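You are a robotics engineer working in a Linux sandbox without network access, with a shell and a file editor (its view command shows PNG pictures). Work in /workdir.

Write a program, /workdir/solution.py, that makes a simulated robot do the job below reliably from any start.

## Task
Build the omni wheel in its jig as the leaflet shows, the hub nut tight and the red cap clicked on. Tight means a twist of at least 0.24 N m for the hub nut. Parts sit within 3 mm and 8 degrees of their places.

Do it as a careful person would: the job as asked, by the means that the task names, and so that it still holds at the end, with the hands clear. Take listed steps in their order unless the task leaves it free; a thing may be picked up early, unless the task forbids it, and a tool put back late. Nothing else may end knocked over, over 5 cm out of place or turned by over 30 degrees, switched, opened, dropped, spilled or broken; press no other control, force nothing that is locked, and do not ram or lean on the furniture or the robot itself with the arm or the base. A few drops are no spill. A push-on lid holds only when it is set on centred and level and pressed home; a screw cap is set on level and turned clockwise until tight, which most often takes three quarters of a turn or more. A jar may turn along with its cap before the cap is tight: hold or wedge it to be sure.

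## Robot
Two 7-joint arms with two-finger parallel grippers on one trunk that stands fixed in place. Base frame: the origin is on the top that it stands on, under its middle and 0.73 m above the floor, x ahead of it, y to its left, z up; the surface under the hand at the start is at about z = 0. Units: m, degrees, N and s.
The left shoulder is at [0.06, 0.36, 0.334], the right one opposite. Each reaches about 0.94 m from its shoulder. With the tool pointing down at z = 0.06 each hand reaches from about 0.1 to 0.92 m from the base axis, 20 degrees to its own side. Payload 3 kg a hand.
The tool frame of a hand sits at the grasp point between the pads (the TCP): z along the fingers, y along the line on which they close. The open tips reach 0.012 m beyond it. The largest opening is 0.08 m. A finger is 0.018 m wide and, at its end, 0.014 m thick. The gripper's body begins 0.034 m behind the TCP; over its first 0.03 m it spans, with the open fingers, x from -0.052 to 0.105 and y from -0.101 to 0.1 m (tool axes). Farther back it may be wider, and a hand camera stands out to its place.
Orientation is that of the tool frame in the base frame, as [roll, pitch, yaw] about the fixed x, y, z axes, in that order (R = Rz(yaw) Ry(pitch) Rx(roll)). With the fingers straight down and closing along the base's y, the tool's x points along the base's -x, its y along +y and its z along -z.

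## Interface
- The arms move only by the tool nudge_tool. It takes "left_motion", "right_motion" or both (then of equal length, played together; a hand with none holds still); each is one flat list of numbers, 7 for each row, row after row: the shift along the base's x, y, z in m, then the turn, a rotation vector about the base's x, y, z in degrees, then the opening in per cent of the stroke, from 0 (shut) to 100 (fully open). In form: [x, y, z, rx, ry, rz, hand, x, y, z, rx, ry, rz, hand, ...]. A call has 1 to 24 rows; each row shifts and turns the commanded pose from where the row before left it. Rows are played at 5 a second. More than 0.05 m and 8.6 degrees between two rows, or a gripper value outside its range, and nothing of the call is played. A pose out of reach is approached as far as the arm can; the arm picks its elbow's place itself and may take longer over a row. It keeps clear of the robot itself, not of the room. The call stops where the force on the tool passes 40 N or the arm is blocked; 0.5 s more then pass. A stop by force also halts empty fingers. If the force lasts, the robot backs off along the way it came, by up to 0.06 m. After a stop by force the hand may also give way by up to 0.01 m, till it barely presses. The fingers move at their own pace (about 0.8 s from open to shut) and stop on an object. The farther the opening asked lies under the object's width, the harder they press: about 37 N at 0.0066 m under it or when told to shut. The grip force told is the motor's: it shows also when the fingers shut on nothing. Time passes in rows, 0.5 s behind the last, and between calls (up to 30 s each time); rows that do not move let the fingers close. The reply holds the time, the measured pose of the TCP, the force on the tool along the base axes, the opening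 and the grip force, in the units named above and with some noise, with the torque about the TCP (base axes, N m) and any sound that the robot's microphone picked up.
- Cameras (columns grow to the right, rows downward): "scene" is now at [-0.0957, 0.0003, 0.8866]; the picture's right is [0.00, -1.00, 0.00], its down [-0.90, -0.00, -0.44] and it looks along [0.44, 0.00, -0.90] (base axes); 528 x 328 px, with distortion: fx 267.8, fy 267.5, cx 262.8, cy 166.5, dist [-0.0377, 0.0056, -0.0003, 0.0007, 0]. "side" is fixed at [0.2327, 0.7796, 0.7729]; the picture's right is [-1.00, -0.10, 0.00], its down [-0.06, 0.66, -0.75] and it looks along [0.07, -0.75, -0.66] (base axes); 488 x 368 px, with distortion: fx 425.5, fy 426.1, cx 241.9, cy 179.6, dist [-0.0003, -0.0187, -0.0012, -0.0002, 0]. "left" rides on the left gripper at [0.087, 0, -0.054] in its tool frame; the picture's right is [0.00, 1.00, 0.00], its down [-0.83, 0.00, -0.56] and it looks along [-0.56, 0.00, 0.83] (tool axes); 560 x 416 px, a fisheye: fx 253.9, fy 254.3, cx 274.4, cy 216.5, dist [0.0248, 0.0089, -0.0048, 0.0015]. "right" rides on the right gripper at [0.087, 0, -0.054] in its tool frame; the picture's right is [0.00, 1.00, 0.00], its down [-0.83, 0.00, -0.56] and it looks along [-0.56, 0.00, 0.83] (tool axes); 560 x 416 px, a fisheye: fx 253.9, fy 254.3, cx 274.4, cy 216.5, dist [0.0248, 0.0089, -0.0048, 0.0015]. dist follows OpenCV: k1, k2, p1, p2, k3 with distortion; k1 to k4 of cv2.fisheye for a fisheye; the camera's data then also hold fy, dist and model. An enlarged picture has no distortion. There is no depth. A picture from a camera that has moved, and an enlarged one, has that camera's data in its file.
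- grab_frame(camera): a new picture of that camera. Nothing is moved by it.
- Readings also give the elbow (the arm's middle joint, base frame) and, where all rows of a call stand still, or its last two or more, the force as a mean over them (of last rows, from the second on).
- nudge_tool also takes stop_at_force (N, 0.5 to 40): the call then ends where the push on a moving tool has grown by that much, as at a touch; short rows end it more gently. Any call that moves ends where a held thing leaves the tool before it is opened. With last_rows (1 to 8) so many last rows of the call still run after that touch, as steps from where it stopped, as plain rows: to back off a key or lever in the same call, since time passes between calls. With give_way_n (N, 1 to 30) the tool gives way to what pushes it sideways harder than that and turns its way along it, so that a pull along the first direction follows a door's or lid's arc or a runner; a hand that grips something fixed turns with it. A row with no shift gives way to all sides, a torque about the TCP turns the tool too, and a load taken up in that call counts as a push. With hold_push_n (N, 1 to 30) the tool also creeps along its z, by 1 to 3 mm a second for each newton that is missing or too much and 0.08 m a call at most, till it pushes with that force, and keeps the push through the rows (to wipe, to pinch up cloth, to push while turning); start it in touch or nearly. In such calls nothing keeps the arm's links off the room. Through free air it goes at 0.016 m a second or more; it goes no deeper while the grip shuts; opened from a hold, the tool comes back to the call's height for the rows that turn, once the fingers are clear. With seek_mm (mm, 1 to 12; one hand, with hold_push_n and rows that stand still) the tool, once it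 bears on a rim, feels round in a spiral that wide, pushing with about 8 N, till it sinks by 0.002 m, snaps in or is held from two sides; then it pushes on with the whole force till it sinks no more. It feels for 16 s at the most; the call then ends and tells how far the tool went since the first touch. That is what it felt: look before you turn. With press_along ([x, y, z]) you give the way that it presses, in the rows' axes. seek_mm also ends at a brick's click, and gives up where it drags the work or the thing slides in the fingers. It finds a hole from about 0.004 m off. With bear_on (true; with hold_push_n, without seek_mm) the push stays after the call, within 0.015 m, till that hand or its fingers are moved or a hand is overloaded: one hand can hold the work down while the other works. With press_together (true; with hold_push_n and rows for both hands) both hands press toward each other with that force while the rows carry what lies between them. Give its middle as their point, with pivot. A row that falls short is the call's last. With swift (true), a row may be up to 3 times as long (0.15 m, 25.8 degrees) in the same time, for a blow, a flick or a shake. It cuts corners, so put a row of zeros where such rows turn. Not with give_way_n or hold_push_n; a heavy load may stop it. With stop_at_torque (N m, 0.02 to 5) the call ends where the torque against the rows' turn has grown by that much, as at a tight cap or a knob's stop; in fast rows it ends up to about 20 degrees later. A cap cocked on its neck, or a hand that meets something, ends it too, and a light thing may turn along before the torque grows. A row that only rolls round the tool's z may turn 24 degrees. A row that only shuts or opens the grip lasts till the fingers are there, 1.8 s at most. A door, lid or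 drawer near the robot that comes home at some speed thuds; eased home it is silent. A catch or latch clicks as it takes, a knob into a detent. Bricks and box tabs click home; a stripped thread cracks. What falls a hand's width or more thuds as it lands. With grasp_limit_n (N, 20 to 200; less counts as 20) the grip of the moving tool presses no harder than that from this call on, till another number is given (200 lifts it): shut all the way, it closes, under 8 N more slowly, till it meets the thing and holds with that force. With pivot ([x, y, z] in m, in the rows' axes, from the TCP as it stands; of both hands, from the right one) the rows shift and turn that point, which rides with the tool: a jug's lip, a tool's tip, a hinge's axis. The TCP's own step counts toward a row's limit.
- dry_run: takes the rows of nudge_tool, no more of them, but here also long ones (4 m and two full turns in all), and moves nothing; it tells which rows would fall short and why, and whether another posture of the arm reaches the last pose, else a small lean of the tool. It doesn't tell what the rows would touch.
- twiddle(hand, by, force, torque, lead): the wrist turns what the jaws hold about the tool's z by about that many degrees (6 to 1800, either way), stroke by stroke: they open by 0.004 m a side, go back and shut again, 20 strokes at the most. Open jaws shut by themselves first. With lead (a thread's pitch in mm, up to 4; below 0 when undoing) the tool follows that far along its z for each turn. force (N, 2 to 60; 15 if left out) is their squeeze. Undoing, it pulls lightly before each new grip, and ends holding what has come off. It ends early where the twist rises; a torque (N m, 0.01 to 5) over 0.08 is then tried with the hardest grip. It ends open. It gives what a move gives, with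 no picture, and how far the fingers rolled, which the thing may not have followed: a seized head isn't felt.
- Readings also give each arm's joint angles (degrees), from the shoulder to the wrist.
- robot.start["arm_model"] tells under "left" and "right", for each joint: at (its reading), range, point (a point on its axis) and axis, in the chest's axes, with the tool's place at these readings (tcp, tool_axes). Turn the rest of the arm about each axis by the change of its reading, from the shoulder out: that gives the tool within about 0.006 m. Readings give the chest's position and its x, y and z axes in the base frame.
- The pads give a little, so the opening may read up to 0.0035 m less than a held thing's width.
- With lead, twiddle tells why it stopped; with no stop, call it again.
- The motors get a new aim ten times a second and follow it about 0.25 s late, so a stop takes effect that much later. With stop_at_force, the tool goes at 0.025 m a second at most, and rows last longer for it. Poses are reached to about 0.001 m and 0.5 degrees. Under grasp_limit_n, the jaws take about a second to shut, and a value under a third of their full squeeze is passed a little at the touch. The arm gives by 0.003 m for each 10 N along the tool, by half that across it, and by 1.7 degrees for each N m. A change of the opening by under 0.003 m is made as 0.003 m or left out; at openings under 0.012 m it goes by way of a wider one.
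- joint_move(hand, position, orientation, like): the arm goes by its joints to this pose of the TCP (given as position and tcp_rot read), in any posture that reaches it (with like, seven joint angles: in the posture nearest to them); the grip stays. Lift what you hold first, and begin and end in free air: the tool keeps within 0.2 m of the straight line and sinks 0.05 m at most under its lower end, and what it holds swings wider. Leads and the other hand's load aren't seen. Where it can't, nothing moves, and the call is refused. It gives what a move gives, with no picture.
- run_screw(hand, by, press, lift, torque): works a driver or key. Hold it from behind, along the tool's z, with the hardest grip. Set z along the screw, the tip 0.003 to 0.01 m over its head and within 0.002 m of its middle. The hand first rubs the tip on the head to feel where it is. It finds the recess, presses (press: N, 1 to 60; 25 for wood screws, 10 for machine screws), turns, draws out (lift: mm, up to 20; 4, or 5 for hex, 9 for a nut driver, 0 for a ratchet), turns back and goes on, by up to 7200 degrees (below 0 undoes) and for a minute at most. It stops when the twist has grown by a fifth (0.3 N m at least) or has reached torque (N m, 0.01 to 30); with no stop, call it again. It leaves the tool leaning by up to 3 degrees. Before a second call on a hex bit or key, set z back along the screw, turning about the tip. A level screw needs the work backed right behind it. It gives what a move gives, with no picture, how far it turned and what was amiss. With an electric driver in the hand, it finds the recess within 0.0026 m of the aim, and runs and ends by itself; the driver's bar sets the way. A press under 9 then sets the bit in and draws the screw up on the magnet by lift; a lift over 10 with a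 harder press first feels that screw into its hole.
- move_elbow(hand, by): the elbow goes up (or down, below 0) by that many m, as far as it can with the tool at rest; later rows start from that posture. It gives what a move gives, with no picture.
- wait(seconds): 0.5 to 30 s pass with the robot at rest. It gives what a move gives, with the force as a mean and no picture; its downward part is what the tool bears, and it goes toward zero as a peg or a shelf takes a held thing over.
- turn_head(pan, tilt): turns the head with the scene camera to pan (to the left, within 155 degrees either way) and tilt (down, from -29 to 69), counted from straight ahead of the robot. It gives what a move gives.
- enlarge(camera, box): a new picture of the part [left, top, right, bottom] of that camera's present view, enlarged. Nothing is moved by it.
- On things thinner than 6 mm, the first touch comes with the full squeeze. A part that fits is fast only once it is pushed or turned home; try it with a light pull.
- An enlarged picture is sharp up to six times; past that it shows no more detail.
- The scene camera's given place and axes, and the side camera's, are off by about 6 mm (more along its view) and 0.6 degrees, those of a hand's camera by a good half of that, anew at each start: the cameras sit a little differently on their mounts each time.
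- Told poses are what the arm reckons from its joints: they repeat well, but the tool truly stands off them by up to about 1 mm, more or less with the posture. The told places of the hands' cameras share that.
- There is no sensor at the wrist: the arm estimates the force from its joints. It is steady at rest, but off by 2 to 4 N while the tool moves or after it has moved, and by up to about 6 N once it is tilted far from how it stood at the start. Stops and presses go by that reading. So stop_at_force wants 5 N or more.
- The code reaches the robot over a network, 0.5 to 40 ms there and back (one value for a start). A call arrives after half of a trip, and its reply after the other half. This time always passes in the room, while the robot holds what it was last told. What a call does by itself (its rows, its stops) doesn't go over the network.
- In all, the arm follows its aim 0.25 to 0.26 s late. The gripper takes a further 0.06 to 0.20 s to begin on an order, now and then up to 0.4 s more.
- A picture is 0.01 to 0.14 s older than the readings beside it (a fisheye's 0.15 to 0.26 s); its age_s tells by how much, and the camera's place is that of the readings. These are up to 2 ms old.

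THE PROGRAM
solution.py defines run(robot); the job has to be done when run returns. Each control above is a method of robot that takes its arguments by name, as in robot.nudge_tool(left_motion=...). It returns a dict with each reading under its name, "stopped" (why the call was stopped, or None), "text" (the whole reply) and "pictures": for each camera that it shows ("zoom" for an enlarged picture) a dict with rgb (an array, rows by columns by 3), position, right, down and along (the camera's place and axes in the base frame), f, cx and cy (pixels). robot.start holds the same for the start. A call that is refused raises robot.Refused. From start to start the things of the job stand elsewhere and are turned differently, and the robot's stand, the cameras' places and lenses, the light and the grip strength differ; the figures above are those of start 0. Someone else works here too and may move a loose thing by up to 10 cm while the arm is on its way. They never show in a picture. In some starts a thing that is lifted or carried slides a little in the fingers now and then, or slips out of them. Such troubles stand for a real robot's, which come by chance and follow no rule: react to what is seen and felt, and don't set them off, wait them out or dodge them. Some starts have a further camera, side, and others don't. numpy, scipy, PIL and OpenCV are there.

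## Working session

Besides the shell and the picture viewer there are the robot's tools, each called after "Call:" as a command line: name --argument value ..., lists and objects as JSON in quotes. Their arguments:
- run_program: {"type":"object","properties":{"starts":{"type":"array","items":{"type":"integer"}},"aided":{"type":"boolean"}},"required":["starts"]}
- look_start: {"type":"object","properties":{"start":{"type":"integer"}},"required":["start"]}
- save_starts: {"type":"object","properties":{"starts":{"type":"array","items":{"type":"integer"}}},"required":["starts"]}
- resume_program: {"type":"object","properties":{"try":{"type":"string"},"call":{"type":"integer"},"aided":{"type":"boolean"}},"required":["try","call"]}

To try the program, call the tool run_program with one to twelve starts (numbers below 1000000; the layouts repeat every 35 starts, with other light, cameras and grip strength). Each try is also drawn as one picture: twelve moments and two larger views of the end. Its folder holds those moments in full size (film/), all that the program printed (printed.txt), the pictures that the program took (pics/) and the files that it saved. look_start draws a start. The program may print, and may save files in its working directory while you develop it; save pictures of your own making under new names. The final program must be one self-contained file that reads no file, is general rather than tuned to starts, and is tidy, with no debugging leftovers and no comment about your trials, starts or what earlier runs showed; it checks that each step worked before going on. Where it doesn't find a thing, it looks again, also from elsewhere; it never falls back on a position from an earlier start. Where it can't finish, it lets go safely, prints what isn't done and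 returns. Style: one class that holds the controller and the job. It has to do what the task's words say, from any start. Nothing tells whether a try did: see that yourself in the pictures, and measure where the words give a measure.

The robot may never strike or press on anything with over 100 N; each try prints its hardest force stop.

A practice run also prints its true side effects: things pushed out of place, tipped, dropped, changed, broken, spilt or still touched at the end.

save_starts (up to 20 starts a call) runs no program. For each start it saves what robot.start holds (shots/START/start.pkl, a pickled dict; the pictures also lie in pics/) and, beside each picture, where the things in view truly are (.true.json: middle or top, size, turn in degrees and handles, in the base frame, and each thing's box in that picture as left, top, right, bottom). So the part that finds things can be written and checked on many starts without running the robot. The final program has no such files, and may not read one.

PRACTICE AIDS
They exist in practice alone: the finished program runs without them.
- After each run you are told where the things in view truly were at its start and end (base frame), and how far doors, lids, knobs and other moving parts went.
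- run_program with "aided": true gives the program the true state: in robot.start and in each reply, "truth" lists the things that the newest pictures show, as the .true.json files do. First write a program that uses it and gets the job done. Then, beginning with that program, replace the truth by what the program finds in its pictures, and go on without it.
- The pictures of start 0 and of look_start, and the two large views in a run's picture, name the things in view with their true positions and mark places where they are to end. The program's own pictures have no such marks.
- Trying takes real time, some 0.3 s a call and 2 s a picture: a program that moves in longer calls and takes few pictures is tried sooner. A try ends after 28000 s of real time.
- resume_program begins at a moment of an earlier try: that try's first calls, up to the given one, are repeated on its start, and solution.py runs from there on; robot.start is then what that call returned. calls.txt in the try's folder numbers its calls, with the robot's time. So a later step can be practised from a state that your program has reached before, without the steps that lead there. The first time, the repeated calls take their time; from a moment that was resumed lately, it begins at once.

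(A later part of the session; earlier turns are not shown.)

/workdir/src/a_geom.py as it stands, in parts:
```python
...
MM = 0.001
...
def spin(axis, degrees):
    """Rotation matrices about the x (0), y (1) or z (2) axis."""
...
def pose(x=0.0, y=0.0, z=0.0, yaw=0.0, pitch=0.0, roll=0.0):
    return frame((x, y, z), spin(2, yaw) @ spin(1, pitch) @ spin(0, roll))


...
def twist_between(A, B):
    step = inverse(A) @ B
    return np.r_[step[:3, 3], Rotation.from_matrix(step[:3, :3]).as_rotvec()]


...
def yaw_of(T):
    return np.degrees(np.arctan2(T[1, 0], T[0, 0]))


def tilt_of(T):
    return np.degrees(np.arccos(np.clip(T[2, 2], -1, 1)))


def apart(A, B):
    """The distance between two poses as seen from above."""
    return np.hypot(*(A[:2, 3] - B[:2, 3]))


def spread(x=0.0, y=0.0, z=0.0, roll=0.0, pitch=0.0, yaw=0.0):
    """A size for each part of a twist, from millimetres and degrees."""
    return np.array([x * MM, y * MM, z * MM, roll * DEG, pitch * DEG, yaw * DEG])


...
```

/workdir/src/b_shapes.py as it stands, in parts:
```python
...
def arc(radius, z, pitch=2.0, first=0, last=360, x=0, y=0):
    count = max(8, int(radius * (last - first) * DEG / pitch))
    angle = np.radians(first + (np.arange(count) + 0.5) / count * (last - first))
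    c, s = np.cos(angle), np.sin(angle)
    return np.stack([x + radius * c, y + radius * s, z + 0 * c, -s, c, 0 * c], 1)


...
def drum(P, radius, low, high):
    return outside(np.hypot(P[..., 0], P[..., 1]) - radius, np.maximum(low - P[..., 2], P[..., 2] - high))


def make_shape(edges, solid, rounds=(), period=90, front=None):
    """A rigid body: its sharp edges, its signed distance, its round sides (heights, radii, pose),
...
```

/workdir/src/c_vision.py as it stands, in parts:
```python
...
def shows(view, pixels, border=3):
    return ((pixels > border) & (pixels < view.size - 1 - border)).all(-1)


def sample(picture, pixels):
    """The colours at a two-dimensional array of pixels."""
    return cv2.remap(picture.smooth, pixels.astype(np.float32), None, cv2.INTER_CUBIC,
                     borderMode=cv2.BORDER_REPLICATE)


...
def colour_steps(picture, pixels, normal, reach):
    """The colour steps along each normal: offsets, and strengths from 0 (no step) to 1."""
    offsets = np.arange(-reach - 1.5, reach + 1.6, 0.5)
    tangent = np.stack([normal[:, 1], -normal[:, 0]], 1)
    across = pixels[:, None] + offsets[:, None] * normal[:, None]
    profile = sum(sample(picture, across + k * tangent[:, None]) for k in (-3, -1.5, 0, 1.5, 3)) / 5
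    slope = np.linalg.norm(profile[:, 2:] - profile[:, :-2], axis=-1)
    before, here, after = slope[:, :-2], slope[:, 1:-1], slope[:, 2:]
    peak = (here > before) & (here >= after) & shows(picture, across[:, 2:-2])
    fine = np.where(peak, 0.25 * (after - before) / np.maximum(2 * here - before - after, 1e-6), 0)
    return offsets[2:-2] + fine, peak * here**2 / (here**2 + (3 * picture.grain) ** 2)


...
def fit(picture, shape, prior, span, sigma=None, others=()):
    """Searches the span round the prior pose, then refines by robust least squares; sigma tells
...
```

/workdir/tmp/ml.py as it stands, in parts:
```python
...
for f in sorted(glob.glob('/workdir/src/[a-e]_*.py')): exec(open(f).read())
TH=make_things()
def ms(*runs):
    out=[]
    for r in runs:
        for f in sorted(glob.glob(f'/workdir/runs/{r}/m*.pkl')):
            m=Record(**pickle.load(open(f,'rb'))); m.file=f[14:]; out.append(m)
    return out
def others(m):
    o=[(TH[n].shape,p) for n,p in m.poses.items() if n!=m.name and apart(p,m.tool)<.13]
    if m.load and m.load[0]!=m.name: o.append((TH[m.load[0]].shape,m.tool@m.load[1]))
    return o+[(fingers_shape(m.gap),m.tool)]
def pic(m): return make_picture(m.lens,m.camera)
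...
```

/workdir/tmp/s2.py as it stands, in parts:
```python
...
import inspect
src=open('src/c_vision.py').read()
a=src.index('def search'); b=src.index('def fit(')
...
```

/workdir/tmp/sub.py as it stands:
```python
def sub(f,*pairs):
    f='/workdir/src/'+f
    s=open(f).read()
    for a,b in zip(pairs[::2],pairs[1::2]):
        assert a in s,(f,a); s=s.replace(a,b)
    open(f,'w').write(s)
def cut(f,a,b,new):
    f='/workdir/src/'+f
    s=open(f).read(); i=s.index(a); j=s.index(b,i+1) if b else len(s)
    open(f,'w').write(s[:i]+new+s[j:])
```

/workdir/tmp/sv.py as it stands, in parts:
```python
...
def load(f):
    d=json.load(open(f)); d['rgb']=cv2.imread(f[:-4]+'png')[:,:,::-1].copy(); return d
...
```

```bash
cd /workdir && rm -rf old/src3 && cp -r src old/src3 && cat > tmp/g.py <<'EOF'
exec(open('tmp/ml.py').read())
import os
for r in sorted(glob.glob('runs/021_*')+glob.glob('runs/019_*')):
    o=[]
    for k in (1,2,5,6,30,31):
        f=r+'/m%03d.pkl'%k
        if os.path.exists(f):
            m=Record(**pickle.load(open(f,'rb'))); o.append('%s%.2f'%(m.hand[0],pic(m).grain))
    print(r,*o)
m=Record(**pickle.load(open('runs/021_start83/m002.pkl','rb'))); print(m.lens['rgb'][300,425:465,1]); print(m.lens['rgb'][410:445,300,1])
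EOF
OMP_NUM_THREADS=1 python3 tmp/g.py
```

```text
runs/019_start1 l1.01 l0.91 r0.97 r0.88 l0.84 l0.78
runs/019_start11 l0.66 l0.50 r0.72 r0.56 r0.61 r0.56
runs/019_start15 l0.67 l0.51 r1.17 r1.07 l0.53 l0.63
runs/019_start19 l0.90 l0.78 r1.00 r0.96 r0.89 l0.95
runs/019_start22 l0.58 l0.48 r0.71 r0.66 l0.51 l0.55
runs/019_start24 l0.84 l0.73 r1.12 r1.01 l0.70 l1.07
runs/019_start3 l0.49 l0.42 r0.60 r0.52 l0.41 l0.51
runs/019_start30 l0.82 l0.74 r0.91 r0.88 l0.70 l0.74
runs/019_start34 l0.77 l0.62 r0.61 r0.57 r0.73 r0.53
runs/019_start4 l1.13 l0.99 r0.40 r0.42 l1.03 l1.07
runs/019_start6 l0.80 l0.63 r0.95 r0.81 l0.61 l0.79
runs/019_start8 l1.15 l1.08 r0.53 r0.50 l1.12 l1.08
runs/021_start24 l0.84 l0.73 r1.12 r1.01 l0.71 l1.04
runs/021_start3 l0.49 l0.42 r0.60 r0.52 l0.42 l0.51
runs/021_start30 l0.81 l0.74 r0.94 r0.88 l0.70 l0.70
runs/021_start34 l0.77 l0.63 r0.60 r0.55 r0.58 r0.47
runs/021_start4 l1.13 l0.99 r0.41 r0.42 l1.07 l1.04
runs/021_start83 l0.64 l0.50 r1.29 r1.23 r1.08 r1.20
runs/021_start84 l0.54 l0.47 r0.46 r0.43 l0.48 l0.46
runs/021_start86 l0.71 l0.61 r0.76 r0.64 l0.59 l0.78
runs/021_start87 l0.58 l0.47 r0.58 r0.47
runs/021_start88 l1.02 l0.77 r0.73 r0.64 r0.69 r0.70
runs/021_start90 l1.18 l1.10 r0.73 r0.60 r0.66 l1.19
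runs/021_start91 l0.93 l0.77 r1.01 r0.98 l0.66 l0.77
[63 63 54 54 55 57 57 59 60 61 62 63 64 64 66 67 70 73 71 72 73 73 74 75
 76 78 77 77 76 77 78 80 79 80 82 82 82 82 82 83]
[ 74  74  74  75  75  75  75  74  75  74  74  74  72  72  72  75  67  80
  84  85  87  87  89  91  93  93  95  97  99 100 100  99 101 103 102]
```

```bash
cd /workdir && cat > tmp/cal.py <<'EOF'
# wide jig fits from disturbed priors: how often do they end at the best optimum?
exec(open('tmp/ml.py').read())
from multiprocessing import Pool
import os
if os.environ.get('V'): exec(open(os.environ['V']).read())
M=[Record(**pickle.load(open(f,'rb')),file=f) for r in sorted(glob.glob('runs/021_*')+glob.glob('runs/019_start[168]*')+glob.glob('runs/019_start22')) for f in sorted(glob.glob(r+'/m00[1-8].pkl'))]
M=[m for m in M if m.name=='jig']
def job(i):
    cv2.setNumThreads(1); rng=np.random.default_rng(i)
    m=M[i]; p=pic(m); o=others(m); S=[]
    for k in range(4):
        prior=pose(*(m.pose[:3,3]+rng.uniform(-1,1,3)*(.015,.015,.012)*(k>0)),yaw_of(m.pose)+rng.uniform(-1.5,1.5))
        S.append(fit(p,TH['jig'].shape,prior,spread(28,28,18,0,0,3),spread(20,20,12,.6,.6,3),o))
    b=max(S,key=lambda s:s.score)
    return b.score,b.pose[2,3]/MM,[(s.score,np.linalg.norm(s.pose[:3,3]-b.pose[:3,3])/MM) for s in S]
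if __name__=='__main__':
    t0=time.time()
    with Pool(2) as P: R=P.map(job,range(len(M)))
    bad=0
    for m,(s,z,r) in zip(M,R):
        w=[x for x in r if x[1]>1.5]; bad+=len(w)
        if w or abs(z-m.pose[2,3]/MM)>1.5: print(m.file[5:],'best %.2f z %.1f (was %.1f)'%(s,z,m.pose[2,3]/MM),np.round(w,2).ravel())
    print('bad',bad,'of',4*len(M),'mean score %.3f min %.2f'%(np.mean([r[0] for r in R]),min(r[0] for r in R)),time.time()-t0)
EOF
OMP_NUM_THREADS=1 python3 tmp/cal.py
```

```text
019_start1/m006.pkl best 0.74 z 3.0 (was 1.7) [0.73 1.61]
021_start83/m001.pkl best 0.87 z -13.1 (was -9.8) []
021_start83/m002.pkl best 0.86 z -12.8 (was -5.4) []
021_start83/m004.pkl best 0.88 z -12.5 (was -8.2) []
bad 1 of 608 mean score 0.822 min 0.66 86.44393634796143
```

```bash
cd /workdir && cat > tmp/v1.py <<'EOF'
from scipy.ndimage import minimum_filter1d, maximum_filter1d
def colour_steps(picture, pixels, normal, reach):
    offsets = np.arange(-reach - 1.5, reach + 1.6, 0.5)
    tangent = np.stack([normal[:, 1], -normal[:, 0]], 1)
    across = pixels[:, None] + offsets[:, None] * normal[:, None]
    profile = sum(sample(picture, across + k * tangent[:, None]) for k in (-3, -1.5, 0, 1.5, 3)) / 5
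    rise = profile[:, 2:] - profile[:, :-2]
    if MODE&1: rise = rise - np.median(rise,axis=1,keepdims=True)
    slope = np.linalg.norm(rise, axis=-1)
    before, here, after = slope[:, :-2], slope[:, 1:-1], slope[:, 2:]
    peak = (here > before) & (here >= after) & shows(picture, across[:, 2:-2])
    fine = np.where(peak, 0.25 * (after - before) / np.maximum(2 * here - before - after, 1e-6), 0)
    near=maximum_filter1d(here,21,axis=1)
    h = here - minimum_filter1d(here,17,axis=1) if MODE&4 else here
    return offsets[2:-2] + fine, peak * h**2 / (h**2 + (3 * picture.grain) ** 2 + (MODE&2>0)*(.35*(near-here))**2)
EOF
cat > tmp/disc.py <<'EOF'
exec(open('tmp/ml.py').read())
from multiprocessing import Pool
exec(open('tmp/v1.py').read())
M=[m for m in ms('021_start8[468]','021_start9*','021_start4','021_start30','019_start1[15]')[::3] if m.score>.55 and m.name!='rack']
def job(i):
    global MODE
    cv2.setNumThreads(1); rng=np.random.default_rng(i)
    m=M[i]; t=TH[m.name]; p=pic(m); o=others(m); ra=np.r_[np.ones(5),t.shape.period>0]; a=rng.uniform(0,360); out=[]
    for MODE in (0,1,2,3,4,6):
        g=fit(p,t.shape,m.pose,0*m.span,m.sigma*ra,o)
        w=fit(p,t.shape,pose(*(spin(2,a)[:2,0]*.007))@m.pose,0*m.span,m.sigma*ra,o)
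        out.append((g.score,w.score if apart(w.pose,m.pose)>.003 else np.nan,np.linalg.norm(g.pose[:3,3]-m.pose[:3,3])/MM))
    return out
if __name__=='__main__':
    with Pool(2) as P: R=np.array(P.map(job,range(len(M))))
    K=np.array([m.name.split()[-1] if 'roller' not in m.name else 'roller' for m in M])
    for k in sorted(set(K)):
        r=R[K==k]; print('%8s'%k,len(r),*['| %.2f/%.2f w %.2f/%.2f'%(r[:,j,0].mean(),r[:,j,0].min(),np.nanmean(r[:,j,1]),np.nanmax(r[:,j,1])) for j in range(R.shape[1])])
    print(R[:,:,2].mean(0))
EOF
OMP_NUM_THREADS=1 python3 tmp/disc.py
```

```text
     cap 30 | 0.69/0.57 w 0.16/0.32 | 0.69/0.58 w 0.13/0.19 | 0.67/0.54 w 0.16/0.29 | 0.67/0.54 w 0.12/0.17 | 0.69/0.57 w 0.13/0.22 | 0.67/0.54 w 0.12/0.21
 carrier 56 | 0.87/0.76 w 0.23/0.37 | 0.87/0.75 w 0.19/0.36 | 0.86/0.73 w 0.21/0.37 | 0.86/0.73 w 0.18/0.33 | 0.87/0.75 w 0.20/0.37 | 0.86/0.73 w 0.18/0.34
   cover 29 | 0.86/0.75 w 0.24/0.39 | 0.85/0.75 w 0.20/0.29 | 0.85/0.74 w 0.23/0.37 | 0.84/0.73 w 0.19/0.29 | 0.85/0.75 w 0.21/0.31 | 0.84/0.74 w 0.20/0.30
     hub 24 | 0.67/0.57 w 0.24/0.41 | 0.66/0.57 w 0.21/0.39 | 0.64/0.51 w 0.22/0.35 | 0.63/0.44 w 0.19/0.31 | 0.66/0.56 w 0.21/0.40 | 0.64/0.47 w 0.20/0.34
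     jig 26 | 0.81/0.70 w 0.35/0.54 | 0.81/0.71 w 0.30/0.49 | 0.80/0.70 w 0.33/0.51 | 0.80/0.69 w 0.30/0.46 | 0.81/0.69 w 0.32/0.51 | 0.80/0.69 w 0.31/0.47
     nut 25 | 0.77/0.65 w 0.17/0.23 | 0.77/0.63 w 0.13/0.21 | 0.76/0.64 w 0.16/0.22 | 0.76/0.63 w 0.13/0.20 | 0.77/0.64 w 0.14/0.20 | 0.75/0.63 w 0.13/0.20
  roller 97 | 0.81/0.61 w 0.18/0.42 | 0.79/0.57 w 0.14/0.36 | 0.79/0.54 w 0.17/0.39 | 0.78/0.51 w 0.13/0.34 | 0.80/0.59 w 0.14/0.37 | 0.78/0.53 w 0.13/0.36
[0.04296364 0.04703323 0.05353027 0.05762474 0.04475828 0.05647508]
```

```bash
cd /workdir && cat > tmp/e1.py <<'EOF'
exec(open('tmp/sub.py').read())
sub('c_vision.py','''    slope = np.linalg.norm(profile[:, 2:] - profile[:, :-2], axis=-1)
''','''    rise = profile[:, 2:] - profile[:, :-2]
    slope = np.linalg.norm(rise - np.median(rise, axis=1, keepdims=True), axis=-1)
''','"""The colour steps along each normal: offsets, and strengths from 0 (no step) to 1."""','"""The colour steps along each normal, shading apart: offsets, and strengths from 0 (no step) to 1."""')
EOF
python3 tmp/e1.py; cat > tmp/cap.py <<'EOF'
exec(open('tmp/ml.py').read())
from multiprocessing import Pool
M=[m for m in ms('021_*','019_*') if m.name=='cap' and m.score>.5]
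seen={}; N=[]
for m in M:
    k=(m.file.split('/')[0],bool(m.load)); seen[k]=seen.get(k,0)+1
    if seen[k]<=(2 if m.load else 3): N.append(m)
M=N; P=[pic(m) for m in M]; O=[others(m) for m in M]
def shp(r,z,r0,z0,both=False):
    return make_shape([arc(r, z, 1.5), arc(r0, z0, 1.5)], lambda P: drum(P, min(r,r0), z0, z),[(np.arange(1.5, 13.0, 1.5), 13.0, pose())], period=0)
def job(a):
    cv2.setNumThreads(1); s=shp(*a); ra=np.r_[np.ones(5),0]; R=[]
    for m,p,o in zip(M,P,O):
        f=[fit(p,s,m.prior,sh*m.span*ra,m.sigma*ra,o) for sh in (.3,1)]; b=max(f,key=lambda x:x.score)
        R.append((b.score,tilt_of(b.pose),bool(m.load),b.pose[2,3]/MM,twist_between(m.prior,b.pose)[2]/MM))
    R=np.array(R); h=R[:,2]>0
    return a,'score %.3f min %.2f held tilt %.2f max %.1f dz %.2f table z %.2f'%(R[:,0].mean(),R[:,0].min(),R[h,1].mean(),R[h,1].max(),np.median(R[h,4]),np.median(R[R[:,3]<5,3]))
if __name__=='__main__':
    print(len(M))
    with Pool(2) as Q:
        for r in Q.map(job,[(12.95,13.8,12.95,.1),(12.7,14,12.95,.1),(12.5,14,12.95,.1),(12.3,14,12.95,.1),(12.5,13.8,12.95,.1),(12.5,14,12.8,.2),(12.3,14,12.8,.2),(12.1,14,12.8,.2)]): print(*r)
EOF
OMP_NUM_THREADS=1 python3 tmp/cap.py
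```

```text
69
Still running in the background as job /tmp/bash_jobs.1000/3b3186a65cdf (pid 6114).
```

```bash
cd /workdir && kill -- -$(cat /tmp/bash_jobs.1000/3b3186a65cdf/pid); sed -i 's/^TH=make_things()/cv2.setNumThreads(0); TH=make_things()/' tmp/ml.py && sed -i 's/cv2.setNumThreads(1); //' tmp/cap.py && OMP_NUM_THREADS=1 timeout 300 python3 tmp/cap.py
```

```text
69
(12.95, 13.8, 12.95, 0.1) score 0.689 min 0.51 held tilt 1.41 max 2.7 dz 0.35 table z -0.04
(12.7, 14, 12.95, 0.1) score 0.715 min 0.55 held tilt 1.09 max 1.7 dz 0.26 table z 0.17
(12.5, 14, 12.95, 0.1) score 0.720 min 0.58 held tilt 0.58 max 1.1 dz 0.41 table z 0.37
(12.3, 14, 12.95, 0.1) score 0.708 min 0.59 held tilt 0.32 max 0.8 dz 0.63 table z 0.52
(12.5, 13.8, 12.95, 0.1) score 0.661 min 0.44 held tilt 0.80 max 1.4 dz 0.87 table z 0.52
(12.5, 14, 12.8, 0.2) score 0.648 min 0.45 held tilt 0.94 max 1.5 dz 0.90 table z 0.43
(12.3, 14, 12.8, 0.2) score 0.631 min 0.42 held tilt 0.41 max 0.8 dz 1.06 table z 0.43
(12.1, 14, 12.8, 0.2) score 0.600 min 0.39 held tilt 0.46 max 1.1 dz 1.22 table z 0.15
```

```bash
cd /workdir && sed -i 's/for r in Q.map(job,\[.*\]):/for r in Q.map(job,[(12.4,14,13,0),(12.4,14.2,13,0),(12.5,14.2,13,0),(12.4,14.1,13.1,0),(12.3,14.2,13,0),(12.4,14.2,13.1,0),(12.4,14.4,13,0),(12.4,14.2,13,-.2)]):/' tmp/cap.py && OMP_NUM_THREADS=1 timeout 300 python3 tmp/cap.py; grep -c median src/c_vision.py
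```

```text
69
(12.4, 14, 13, 0) score 0.751 min 0.58 held tilt 0.31 max 0.7 dz 0.29 table z 0.36
(12.4, 14.2, 13, 0) score 0.742 min 0.57 held tilt 0.33 max 0.8 dz -0.18 table z 0.14
(12.5, 14.2, 13, 0) score 0.755 min 0.57 held tilt 0.33 max 0.7 dz -0.28 table z -0.02
(12.4, 14.1, 13.1, 0) score 0.734 min 0.58 held tilt 0.39 max 1.0 dz -0.18 table z 0.11
(12.3, 14.2, 13, 0) score 0.697 min 0.53 held tilt 0.58 max 1.2 dz -0.24 table z 0.22
(12.4, 14.2, 13.1, 0) score 0.715 min 0.54 held tilt 0.46 max 1.1 dz -0.49 table z 0.00
(12.4, 14.4, 13, 0) score 0.692 min 0.46 held tilt 0.47 max 1.0 dz -0.76 table z -0.11
(12.4, 14.2, 13, -0.2) score 0.691 min 0.47 held tilt 0.47 max 1.0 dz -0.55 table z 0.04
5
```

```bash
cd /workdir && grep " pick " runs/02[1]*/log.txt runs/019*/log.txt | awk '$NF>3.5' | sed 's/runs.//; s/.log.txt//' | cut -c1-150; grep -h "set down" runs/02[1]*/log.txt runs/019*/log.txt | grep -v cap | cut -c1-120; sed -n '/STEP roller 4 of the yellow/,/STEP yellow cover/p' runs/021_start91/log.txt | cut -c1-150
```

```text
021_start24: 167.2 pick roller 3 left (267.7 -227.8 37.1 | 180.0 20.1 99.8) [61.3 29.5 8.6 124.4 -1.1 6.6 -11] 4.20
021_start24: 294.3 pick yellow carrier right (187.1 198.1 16.4 | 180.0 -20.0 149.0) [40.2 32.8 33.3 125.3 6.2 23 94] 7.16
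021_start24: 433.0 pick roller 6 left (201.5 -292.2 27.8 | 179.8 20.0 10.1) [47.4 45.4 30.4 97.7 -2 44.5 -98] 6.99
021_start24: 446.1 pick roller 6 left (200.1 -291.4 27.7 | 179.8 20.0 10.2) [47.6 45.1 30.2 98.1 -1.6 44.1 -98] 6.59
021_start24: 503.9 pick roller 5 left (210.7 -342.8 27.5 | 179.8 20.0 10.0) [50.1 54.4 31.5 81.9 -6.9 51.6 -95] 7.01
021_start3: 310.0 pick yellow carrier right (160.2 224.6 15.0 | -180.0 -0.0 -64.5) [80.3 30.6 0 117.4 -0 32 -35.2] 4.17
021_start3: 424.7 pick roller 6 left (252.8 -333.6 36.6 | 180.0 20.1 87.0) [64.2 41.7 10.6 101.3 1.1 18.7 -23] 5.11
021_start3: 428.1 pick roller 6 left (252.8 -333.6 37.2 | -180.0 -32.1 -93.0) [47.4 46 25.1 106 -27.5 3.1 -185] 5.24
021_start3: 434.3 pick roller 6 left (252.8 -333.6 36.6 | -180.0 -20.1 -93.0) [48.9 45.5 26.2 100.2 -26.1 21 -185] 5.49
021_start3: 436.2 pick roller 6 left (252.8 -333.6 34.3 | -180.0 -0.1 -93.0) [58.5 49.2 20.5 83.4 -19.9 50.9 -188] 6.39
021_start3: 438.5 pick roller 6 left (252.8 -333.6 34.3 | 180.0 0.1 87.0) [58.5 49.2 20.5 83.4 -19.9 50.9 -8] 6.40
021_start3: 445.0 pick roller 6 left (252.8 -333.6 24.8 | 179.9 -0.0 -3.0) [50.1 53.6 32 82.4 -32.2 53.2 -92] 6.54
021_start3: 510.7 pick roller 5 right (250.8 -386.6 35.3 | 179.6 -64.0 87.5) [-45.2 7.3 0.4 166.3 46.1 68.4 5] 6.28
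021_start3: 588.0 pick nut left (149.4 -238.4 16.4 | 180.0 20.0 60.1) [52.9 33.5 26.3 124.9 0.7 10.2 -47] 6.64
021_start30: 102.5 pick blue carrier right (60.1 141.2 15.0 | 180.0 -0.0 52.4) [32.5 35.2 52.8 132.9 -51.7 35.8 -107] 3.67
021_start30: 236.7 pick roller 7 right (203.0 -167.5 37.5 | -180.0 -32.0 -83.3) [60.5 -5 2.1 166.4 -23.2 48.3 -14] 3.53
021_start30: 301.1 pick yellow carrier left (285.7 472.9 15.0 | 180.0 0.0 39.0) [0.7 13.9 -35.1 152.3 -153.4 -18 -20] 5.35
021_start30: 441.9 pick roller 5 left (215.5 -269.1 38.0 | 180.0 -32.0 -83.3) [65.4 34 9.2 124.2 -6.5 -9.4 -185] 4.79
021_start34: 309.6 pick yellow carrier right (241.9 355.4 15.0 | -180.0 0.0 33.8) [44 65.2 47.7 74 -49.6 61.8 -116] 3.88
021_start34: 449.6 pick roller 5 right (150.7 -274.8 36.6 | -179.7 -56.2 -113.2) [54.9 1.5 0.9 168.1 -10.2 66.4 -2] 8.14
021_start34: 459.9 pick roller 5 left (150.7 -274.8 36.6 | -179.7 -56.2 -113.2) [18.1 68.8 63 127.2 10 -22.1 97] 10.83
021_start4: 111.6 pick hub left (127.1 -248.9 70.4 | -180.0 20.0 70.8) [60.4 25.3 22.3 126.4 2.2 12.5 -32] 5.75
021_start4: 127.0 pick hub left (131.3 -244.8 65.3 | -180.0 35.0 76.0) [45.7 31.4 35.6 133.5 0.2 -10.7 -32] 7.63
021_start4: 184.8 pick blue carrier left (177.4 113.9 15.0 | 180.0 -0.0 -166.2) [36.9 16.4 35.3 148.8 151.5 -20 -68] 4.58
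021_start4: 397.8 pick yellow carrier right (212.7 258.4 15.0 | -180.0 0.0 -66.3) [63.1 37.2 13.6 106.8 -13.4 37.6 -29] 6.44
021_start4: 481.3 pick roller 5 left (242.0 -457.1 37.0 | 179.9 20.3 76.8) [58.9 68.4 30.5 57.4 -24.8 42.1 -20] 4.20
021_start4: 492.1 pick roller 6 left (253.5 -405.9 34.2 | 180.0 0.3 76.8) [60.6 68.3 30.8 51.1 -31 66.8 -17] 4.64
021_start4: 496.6 pick roller 1 right (315.7 -473.9 37.5 | 180.0 -31.7 76.8) [-34.3 -4.4 -0.5 166.5 47.6 41.3 25.6] 4.66
021_start4: 539.8 pick roller 5 right (241.8 -455.9 38.0 | 179.9 -19.7 76.9) [-63.8 12.5 9.8 156.2 -151.6 -27.5 -158] 6.06
021_start4: 611.4 pick roller 6 left (253.5 -405.6 36.4 | 179.8 20.2 76.8) [64.7 53.6 13.2 79 -0.2 30.7 -32] 4.97
021_start4: 614.8 pick roller 6 left (253.5 -405.6 36.9 | -179.8 -45.2 -103.3) [56.4 54.9 27.4 87.2 49.4 4.7 94] 6.39
021_start4: 623.8 pick roller 6 left (253.5 -405.6 34.0 | -179.8 -0.2 -103.1) [56.5 71.3 40.9 50.4 -41.6 69.4 -194] 7.10
021_start4: 634.6 pick roller 6 left (253.5 -405.6 36.4 | -179.8 -20.2 -103.2) [44 63.5 42.2 76.7 -41.4 37.2 -191] 7.01
021_start4: 638.0 pick roller 6 left (253.5 -405.6 37.0 | -179.8 -32.2 -103.2) [37.4 66.1 46.3 83.4 -49.3 22.4 -188] 6.94
021_start4: 639.8 pick roller 6 right (253.5 -405.7 27.4 | -179.7 -44.8 166.6) [-13.2 3.4 0 161.2 -0.2 60.2 0.2] 7.82
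021_start4: 652.9 pick roller 6 right (254.7 -402.3 27.9 | -179.7 -44.8 166.6) [-12.5 3.3 0 161.2 0.3 60.3 0.5] 7.57
021_start4: 974.4 pick cap right (419.4 -383.3 15.0 | 180.0 -0.0 -179.4) [-3.7 5.5 -0 162.6 0 11.9 -4.3] 4.90
021_start83: 393.0 pick roller 7 left (331.5 -140.1 44.3 | 179.3 -44.9 90.9) [67.3 46.8 -0 82.6 -15.9 93.1 -16.7] 3.71
021_start83: 499.1 pick blue cover right (161.4 -69.7 20.1 | 179.9 -0.1 -11.3) [67.3 -1.5 3.5 171.9 0.2 9.7 -98] 4.56
021_start84: 342.4 pick yellow carrier left (63.5 -116.5 15.0 | 180.0 -0.0 -96.7) [26.7 34.7 56.7 137.1 -55.3 35.4 -149] 4.15
021_start86: 450.7 pick roller 6 left (256.7 -350.3 36.7 | 180.0 20.1 90.3) [65 44.1 10 96.9 -1.8 20.3 -17] 5.63
021_start86: 454.1 pick roller 6 left (256.7 -350.3 34.4 | 180.0 0.1 90.3) [59.3 52.5 20.8 77.4 -20.4 53.7 -5] 5.43
021_start86: 457.1 pick roller 6 left (256.7 -350.3 34.4 | -180.0 -0.1 -89.7) [59.3 52.5 20.8 77.4 -20.4 53.7 -185] 5.87
021_start86: 463.4 pick roller 6 left (256.7 -350.3 37.3 | -180.0 -32.1 -89.7) [52.9 46.6 20.7 102.6 -21.6 3.5 -185] 5.98
021_start86: 466.9 pick roller 6 left (256.7 -350.3 36.7 | -180.0 -20.1 -89.7) [54.6 46.3 21 96.3 -20.3 21.7 -185] 6.05
021_start86: 468.7 pick roller 6 left (256.7 -350.3 37.2 | -180.0 -45.1 -89.7) [52.4 49.7 19.4 105.6 -23.5 -15.4 -185] 6.84
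021_start86: 471.0 pick roller 6 left (256.7 -350.3 24.9 | 179.9 -0.0 0.3) [50.8 57.2 33.3 76.2 -33.7 56.3 -89] 6.59
021_start87:  75.1 pick hub left (146.4 -253.6 70.4 | 180.0 20.0 55.6) [48.8 28.8 31.6 122.6 1.1 18.9 -50] 4.37
021_start87:  90.6 pick hub left (147.2 -256.5 65.2 | 179.9 35.0 56.5) [29.6 39.3 49.3 127.3 1.8 3.9 -59] 7.90
021_start88: 357.0 pick yellow carrier right (241.7 401.4 15.0 | 180.0 0.0 27.6) [50.6 77.9 56.7 52.4 -58.9 72.6 -113] 5.34
021_start88: 365.9 pick yellow carrier right (288.2 386.8 14.0 | -180.0 -0.0 162.6) [73 63.3 0 56.9 -0 59.9 90.4] 5.97
021_start88: 388.9 pick yellow carrier left (281.9 474.3 15.0 | 180.0 0.0 27.9) [0.4 13.6 -35.5 152.9 -153.3 -17.8 -32] 5.36
021_start88: 589.4 pick nut right (355.5 101.6 16.4 | -180.0 20.0 75.4) [43.9 33.1 15.9 110.9 -16.9 57.7 -185] 7.25
021_start90: 339.7 pick yellow carrier right (259.7 380.3 16.4 | -180.0 -20.0 136.5) [72.2 54.4 0 75.7 26.3 44.1 97.6] 7.27
021_start90: 784.4 pick cap right (570.4 -170.0 16.4 | -180.0 20.0 -134.5) [-5.8 26.5 23.6 138.5 0.5 -0.3 -32] 6.80
021_start91: 298.4 pick yellow carrier right (231.0 334.0 16.4 | -180.0 -20.0 -139.0) [64.6 61.6 15.2 59.5 -2.7 76.9 34] 6.88
021_start91: 470.6 pick roller 5 left (203.3 -294.3 27.6 | 179.8 19.9 -0.1) [49 46.9 29.3 93.5 -2.7 50.1 -107] 6.81
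019_start1: 305.9 pick yellow carrier right (209.9 318.1 15.0 | -180.0 -0.0 -44.8) [44.5 54.7 41.2 89.1 -42.5 52.8 -35] 4.92
019_start1: 497.3 pick nut left (92.0 -192.6 16.4 | 180.0 20.0 60.3) [55.4 28.4 28.1 136 0 3.2 -41] 6.79
019_start11: 323.1 pick yellow carrier left (162.3 518.8 16.8 | -180.0 -45.0 -130.3) [-45.2 4.8 -8.9 162.7 -3.1 57.5 -2] 7.80
019_start11: 518.0 pick yellow cover left (363.0 585.8 23.5 | 180.0 0.0 -165.9) [-36.7 5.4 -0 159.8 0 14.8 -22.6] 3.57
019_start11: 563.8 pick nut left (145.7 -197.6 14.0 | 180.0 -0.0 90.6) [81.3 27.3 0 123.8 -0 28.9 -8.1] 4.57
019_start11: 812.6 pick cap right (568.1 -6.9 16.4 | -180.0 20.0 -89.4) [1.4 37.1 30.9 119 -0 19.3 -65] 7.12
019_start15: 264.3 pick roller 8 right (210.8 -155.3 37.2 | -180.0 -32.2 -67.2) [64.3 -4.7 0.4 166.5 -33.4 46.1 -18.9] 3.81
019_start19: 470.2 pick roller 5 left (204.7 -319.5 27.5 | 180.0 19.9 -6.9) [50 53 31.5 83.1 -7.9 57.5 -110] 7.22
019_start19: 791.6 pick cap right (286.3 -411.9 15.0 | 180.0 0.0 -45.3) [14.8 11.6 -35.6 155.8 -155.1 -16.1 1] 4.92
019_start22: 567.2 pick nut right (110.4 -484.8 28.2 | -180.0 -56.0 120.0) [-49 5.3 -14.3 165.2 -2.1 65.6 -2] 8.42
019_start22: 848.3 pick cap left (229.4 -407.7 16.4 | -180.0 -20.0 -150.0) [64.5 62.1 15.6 63.2 7.4 51.8 97] 6.85
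019_start24: 187.3 pick roller 3 left (267.6 -227.7 36.9 | 180.0 20.1 99.8) [61.4 29.6 8.6 124.4 -1.1 6.6 -11] 4.19
019_start3: 299.4 pick yellow carrier right (161.8 225.6 15.0 | -180.0 -0.0 -64.8) [80.1 30.7 0 117.2 -0 32.1 -35] 4.02
019_start3: 410.5 pick roller 6 left (253.1 -333.3 36.7 | 180.0 20.1 86.8) [63.9 41.7 10.8 101.3 0.8 18.8 -23] 4.95
019_start3: 417.2 pick roller 6 left (253.1 -333.3 37.2 | -180.0 -32.1 -93.2) [47.1 46.1 25.4 106 -27.8 3.2 -185] 5.12
019_start3: 430.8 pick roller 6 left (253.1 -333.3 36.7 | -180.0 -20.1 -93.2) [48.5 45.6 26.5 100.1 -26.4 21.2 -185] 5.35
019_start3: 436.0 pick roller 6 left (253.1 -333.3 34.3 | -180.0 -0.1 -93.2) [58.2 49.2 20.8 83.4 -20.3 51 -188] 6.24
019_start3: 441.8 pick roller 6 left (253.1 -333.3 34.3 | 180.0 0.1 86.8) [58.2 49.2 20.8 83.4 -20.3 51 -8] 6.25
019_start3: 450.0 pick roller 6 left (253.1 -333.3 37.1 | -179.9 -45.1 -93.2) [48.5 49.2 20.2 107.2 -38.1 -15.8 -176] 6.75
019_start3: 488.5 pick roller 5 right (249.7 -385.4 35.8 | 180.0 -63.9 86.7) [-45.3 6.8 0.5 166.8 46.4 68.2 5.2] 6.54
019_start3: 559.1 pick nut left (148.2 -237.6 16.4 | 180.0 20.0 59.7) [52.6 33.5 26.7 125.1 0.3 10.2 -47] 6.63
019_start30: 100.8 pick blue carrier right (60.3 141.4 15.0 | -180.0 -0.0 -37.7) [32.6 35.1 52.7 132.8 -51.6 35.7 -17] 3.65
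019_start30: 418.2 pick yellow carrier left (286.2 472.9 15.0 | 180.0 0.0 39.0) [0.8 14 -35.1 152.3 -153.3 -18 -20] 5.35
019_start30: 520.6 pick roller 5 left (216.2 -269.4 37.6 | 180.0 -32.1 -83.6) [64.8 34.1 9.6 124.1 -7.1 -9.4 -185] 4.01
019_start30: 553.6 pick roller 3 left (201.3 408.3 29.7 | -180.0 -56.0 -129.2) [-34.3 5.1 0.1 164.6 15 65.9 3.2] 4.72
019_start30: 565.7 pick roller 3 left (206.1 407.4 29.7 | 180.0 -56.0 -126.9) [-34.7 5.3 0.1 164.3 16.7 65.9 3.6] 5.07
019_start34: 333.8 pick yellow carrier right (241.9 355.5 15.0 | -180.0 0.0 33.8) [43.9 65.3 47.9 74 -49.8 61.9 -116] 3.88
019_start34: 365.0 pick yellow carrier right (242.1 356.8 15.0 | -180.0 -0.0 34.0) [43.7 65.9 48.6 73.4 -50.6 62.5 -116] 3.92
019_start34: 507.9 pick roller 5 right (150.9 -274.8 36.8 | -179.9 -56.0 -113.3) [50.2 1.4 5.4 168.1 -10.3 66.4 -2] 8.08
019_start34: 525.8 pick roller 5 left (150.9 -274.8 36.8 | -179.9 -56.0 -113.3) [18.1 68.6 63 127.2 10.1 -21.7 97] 10.71
019_start4:  71.9 pick hub left (127.2 -248.9 70.4 | -180.0 20.0 70.9) [57.8 25.8 24.5 126.4 -1.7 12.4 -29] 5.73
019_start4:  84.2 pick hub left (131.3 -244.9 65.3 | -180.0 35.0 76.1) [45.8 31.4 35.5 133.5 0.3 -10.7 -32] 7.65
019_start4: 137.4 pick blue carrier left (177.5 113.9 15.0 | 180.0 -0.0 -166.2) [36.9 16.4 35.3 148.8 151.4 -20 -68] 4.58
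019_start4: 342.1 pick yellow carrier right (212.8 258.4 15.0 | 180.0 0.0 -66.3) [63 37.2 13.6 106.8 -13.5 37.6 -29] 6.44
019_start4: 423.7 pick roller 5 left (242.2 -456.9 36.7 | 179.9 20.3 76.5) [61.7 67 25.2 57.7 -18 41.2 -23] 4.22
019_start4: 434.3 pick roller 6 left (254.4 -406.1 34.1 | 179.9 0.3 76.5) [60.1 68.7 32 50.8 -32.2 67.1 -17] 4.43
019_start4: 442.2 pick roller 1 right (316.2 -474.3 37.4 | 179.9 -31.7 76.6) [-34.2 -4.3 -0.6 166.4 47.9 41.3 25.6] 4.69
019_start4: 487.1 pick roller 6 left (254.0 -405.5 37.6 | 179.9 20.3 76.6) [64.1 53.6 13.9 79 -0.8 30.8 -32] 5.92
019_start4: 504.6 pick roller 5 right (242.0 -456.1 37.9 | 179.9 -19.7 76.7) [-64 12.5 9.9 156.2 -151.4 -27.4 -158] 6.40
019_start4: 550.9 pick roller 6 left (253.6 -405.3 38.3 | -179.9 -45.2 -103.5) [56.2 54.7 27.4 87.4 49.2 5.2 94] 6.86
019_start4: 841.2 pick cap right (419.6 -383.2 15.0 | 180.0 -0.0 -179.4) [-3.7 5.5 -0 162.6 0 11.9 -4.3] 4.89
019_start4: 857.9 pick cap right (419.4 -383.2 15.0 | -180.0 -0.0 -179.4) [-3.7 5.5 -0 162.6 0 11.9 -4.3] 4.89
019_start6:  73.2 pick hub left (112.4 -231.2 70.4 | 180.0 20.0 77.7) [64.2 22.5 19.5 131 -1.3 8.9 -20] 3.98
019_start6: 511.9 pick nut right (187.6 -349.6 28.2 | 180.0 -56.0 -179.3) [2.6 4.5 0 166.3 1.7 65.3 0.3] 9.36
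019_start8: 291.7 pick yellow carrier right (40.4 166.7 15.0 | -180.0 -0.0 -65.8) [88.5 23 3.3 131.5 -3 25.6 -20] 4.05
019_start8: 303.1 pick yellow carrier right (40.4 166.7 15.0 | -180.0 0.0 -155.8) [88.5 23 3.3 131.5 -3 25.6 70] 6.07
019_start8: 303.1 pick yellow carrier right (40.4 166.7 15.0 | 180.0 -0.0 24.2) [88.5 23 3.3 131.5 -3 25.6 -110] 6.10
019_start8: 306.8 pick yellow carrier right (86.1 149.4 14.0 | 180.0 0.0 159.2) [105.7 22.3 -16.8 134.6 15.2 24.8 97] 6.94
019_start8: 316.1 pick yellow carrier right (86.1 149.4 16.4 | 180.0 -20.0 159.2) [39 28.4 42.1 137.8 4 17.6 94] 7.03
019_start8: 466.0 pick roller 5 left (214.8 -319.9 36.6 | 179.8 20.3 66.4) [57.3 40.6 20 105 1.6 20.8 -44] 4.40
019_start8: 471.6 pick roller 5 left (214.8 -319.9 37.1 | -179.7 -45.3 -113.7) [32.1 53.4 49.5 111.8 28.9 -2.7 94] 4.70
019_start8: 769.7 pick cap right (273.8 -500.4 15.0 | -180.0 -0.0 -74.8) [-6.9 14.2 -33.9 151.6 -154 -18.2 10] 4.02
 313.8 set down yellow carrier (260.0 180.0 0.0 | 0.0 0.0 0.0) [55.4 43 12.6 92.9 -1.6 63.7 22] 0.55
 458.5 set down roller 6 (285.5 -329.1 19.3 | 0.0 0.2 100.3) [50.4 54.3 24.1 77.3 0.1 55.7 -104] 0.40
 523.7 set down roller 5 (285.9 -330.4 19.1 | -0.0 0.2 100.3) [50.6 54.6 23.9 76.7 0.1 56 -104] 0.34
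 465.1 set down roller 6 (326.9 -389.2 19.0 | -0.0 0.1 87.1) [70.4 67.7 -0 47.1 0 65.2 -112.5] 0.51
 606.9 set down nut (180.0 -160.0 0.0 | 0.0 0.0 0.0) [47 26.1 26.7 140.3 -0.3 -0.5 -35] 0.45
 143.1 set down hub (180.0 -20.0 0.0 | 0.0 0.0 0.0) [59.8 15.3 16.1 131.6 -12.7 68.7 -185] 1.01
 558.0 set down roller 5 (339.0 -372.0 20.0 | -0.1 0.2 76.8) [-43.6 15.3 16.3 150 -142.5 -24.9 -140] 2.97
 665.8 set down roller 6 (340.3 -369.5 19.2 | -0.2 0.3 76.8) [-8.5 12.2 3.2 146.8 5.3 65.7 4] 0.24
 491.2 set down roller 6 (334.3 -350.5 18.9 | -0.0 0.1 90.4) [67.8 56.6 1.7 67.6 -1.7 55.7 -110] 0.38
 620.1 set down nut (360.0 160.0 0.0 | 0.0 0.0 0.0) [58.1 39.7 2.2 97.1 -1.6 63.2 -179] 0.26
 356.2 set down yellow carrier (320.0 320.0 0.0 | 0.0 0.0 0.0) [50 46.4 14.8 92.5 14.2 37.7 94] 0.53
 322.1 set down yellow carrier (300.0 260.0 0.0 | 0.0 0.0 0.0) [59.1 61.8 11.2 57.8 -2.8 79.7 22] 0.25
 488.4 set down roller 5 (280.1 -295.5 18.6 | -0.1 0.2 90.1) [51.8 49 20 84.6 3.9 56.3 -116] 0.35
 515.3 set down nut (280.0 -300.0 0.0 | 0.0 0.0 0.0) [44.5 48.5 27.7 93.8 -0.7 39.9 -86] 0.64
 342.5 set down yellow carrier (300.0 400.0 0.0 | 0.0 0.0 0.0) [-35.6 13.8 11.4 147.8 14 62.1 10] 0.49
 484.8 set down roller 5 (180.0 -60.0 12.0 | 0.0 0.0 0.0) [62.4 18.3 12.6 135.1 -12.3 47.2 -185] 1.76
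 589.8 set down nut (180.0 -160.0 0.0 | 0.0 0.0 0.0) [60.2 12.5 15.2 152.8 -28.1 70.8 -5] 1.10
 575.8 set down nut (180.0 -160.0 0.0 | 0.0 0.0 0.0) [47 26.1 26.7 140.3 -0.3 -0.5 -35] 0.44
 220.4 set down roller 3 (340.0 360.0 12.0 | 0.0 0.0 0.0) [-32.2 15.7 39.4 147.5 153.4 -22.5 -149] 3.88
  97.2 set down hub (180.0 -20.0 0.0 | 0.0 0.0 0.0) [59.8 15.3 16.1 131.6 -12.7 68.7 -185] 1.01
 534.6 set down nut (180.0 -160.0 0.0 | 0.0 0.0 0.0) [60.2 12.5 15.2 152.8 -28.1 70.8 -5] 1.03
 331.3 set down yellow carrier (180.0 120.0 0.0 | 0.0 0.0 0.0) [56.1 31 15.4 115.1 0.8 53 25] 0.52
 470.6 STEP roller 4 of the yellow carrier
 470.6 pick roller 5 left (203.3 -294.3 27.6 | 179.8 19.9 -0.1) [49 46.9 29.3 93.5 -2.7 50.1 -107] 6.81
 479.5    see rack (242.0 -217.6 -1.5 | -0.1 0.2 90.1) off [-1.2 -0.7 -0.7 -0 -0 0.1] score 0.73 cover 0.87
 479.5    see roller 5 (203.0 -294.7 19.2 | -0.1 0.2 90.2) off [0.9 1.1 0.7 0 0 0] score 0.78 cover 0.78
 484.8    see roller 5 (202.3 -294.6 19.5 | -0.1 0.2 90.5) off [0.1 0.7 0.3 -0 -0 0.4] score 0.48 cover 0.61
 485.9    gap 21.80 30.70
 488.4 set down roller 5 (280.1 -295.5 18.6 | -0.1 0.2 90.1) [51.8 49 20 84.6 3.9 56.3 -116] 0.35
 491.9    see roller 5 (281.2 -295.7 78.7 | 0.0 -0.0 90.2) off [-0.3 -1 1.1 0 -0 0.1] score 0.69 cover 0.89
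 491.9    see rack (242.4 -217.4 -1.2 | -0.1 0.1 90.0) off [0.2 -0.4 0.3 -0 -0.1 -0.1] score 0.80 cover 0.96
 497.6    peck 0 height 0.50 err [0.3 -0.4] [-0.8 1.7 4.4]
 500.3 pick roller 5 left (280.4 -295.4 34.3 | 179.9 0.1 90.0) [69.1 42 2.7 92.9 -2.6 45 -17] 1.03
 506.7    see rack (242.0 -218.2 -1.4 | -0.1 0.1 90.0) off [-0.7 0.4 -0.3 -0 -0 -0.1] score 0.73 cover 0.88
 506.7    see roller 5 (280.4 -296.5 18.7 | -0.1 0.1 90.0) off [-0.3 -0.4 0.2 -0 -0 0] score 0.85 cover 0.87
 512.0    see roller 5 (280.3 -296.5 19.4 | 0.1 -0.1 -89.9) off [0 -0.1 0.7 0 -0 0.1] score 0.84 cover 0.90
 513.6    gap 37.00 31.20
 516.0 fit roller 5 left (360.4 -29.8 82.1 | -180.0 0.1 135.1) [51.9 6.6 0.4 138.9 -0.1 34.5 7.5] 0.36
 519.9    see roller 5 (360.0 -29.8 145.1 | 0.1 -0.0 -44.6) off [-0.3 -0.4 -1.8 0.1 0 0.1] score 0.88 cover 0.69
 519.9    see yellow carrier (330.4 0.5 53.9 | -0.0 -0.0 44.9) off [0.2 0.7 -0.1 0 -0 -0.2] score 0.89 cover 0.82
 526.4    peck 0 height -0.90 err [0.2 -0.6] [0.8 1.9 1.9]
 529.5    see roller 5 (360.0 -29.6 65.6 | 0.1 -0.0 -45.1) off [0.3 -0.3 -0.9 0 0 -0] score 0.80 cover 0.58
 530.7 dump 12
 530.7 STEP yellow cover
```

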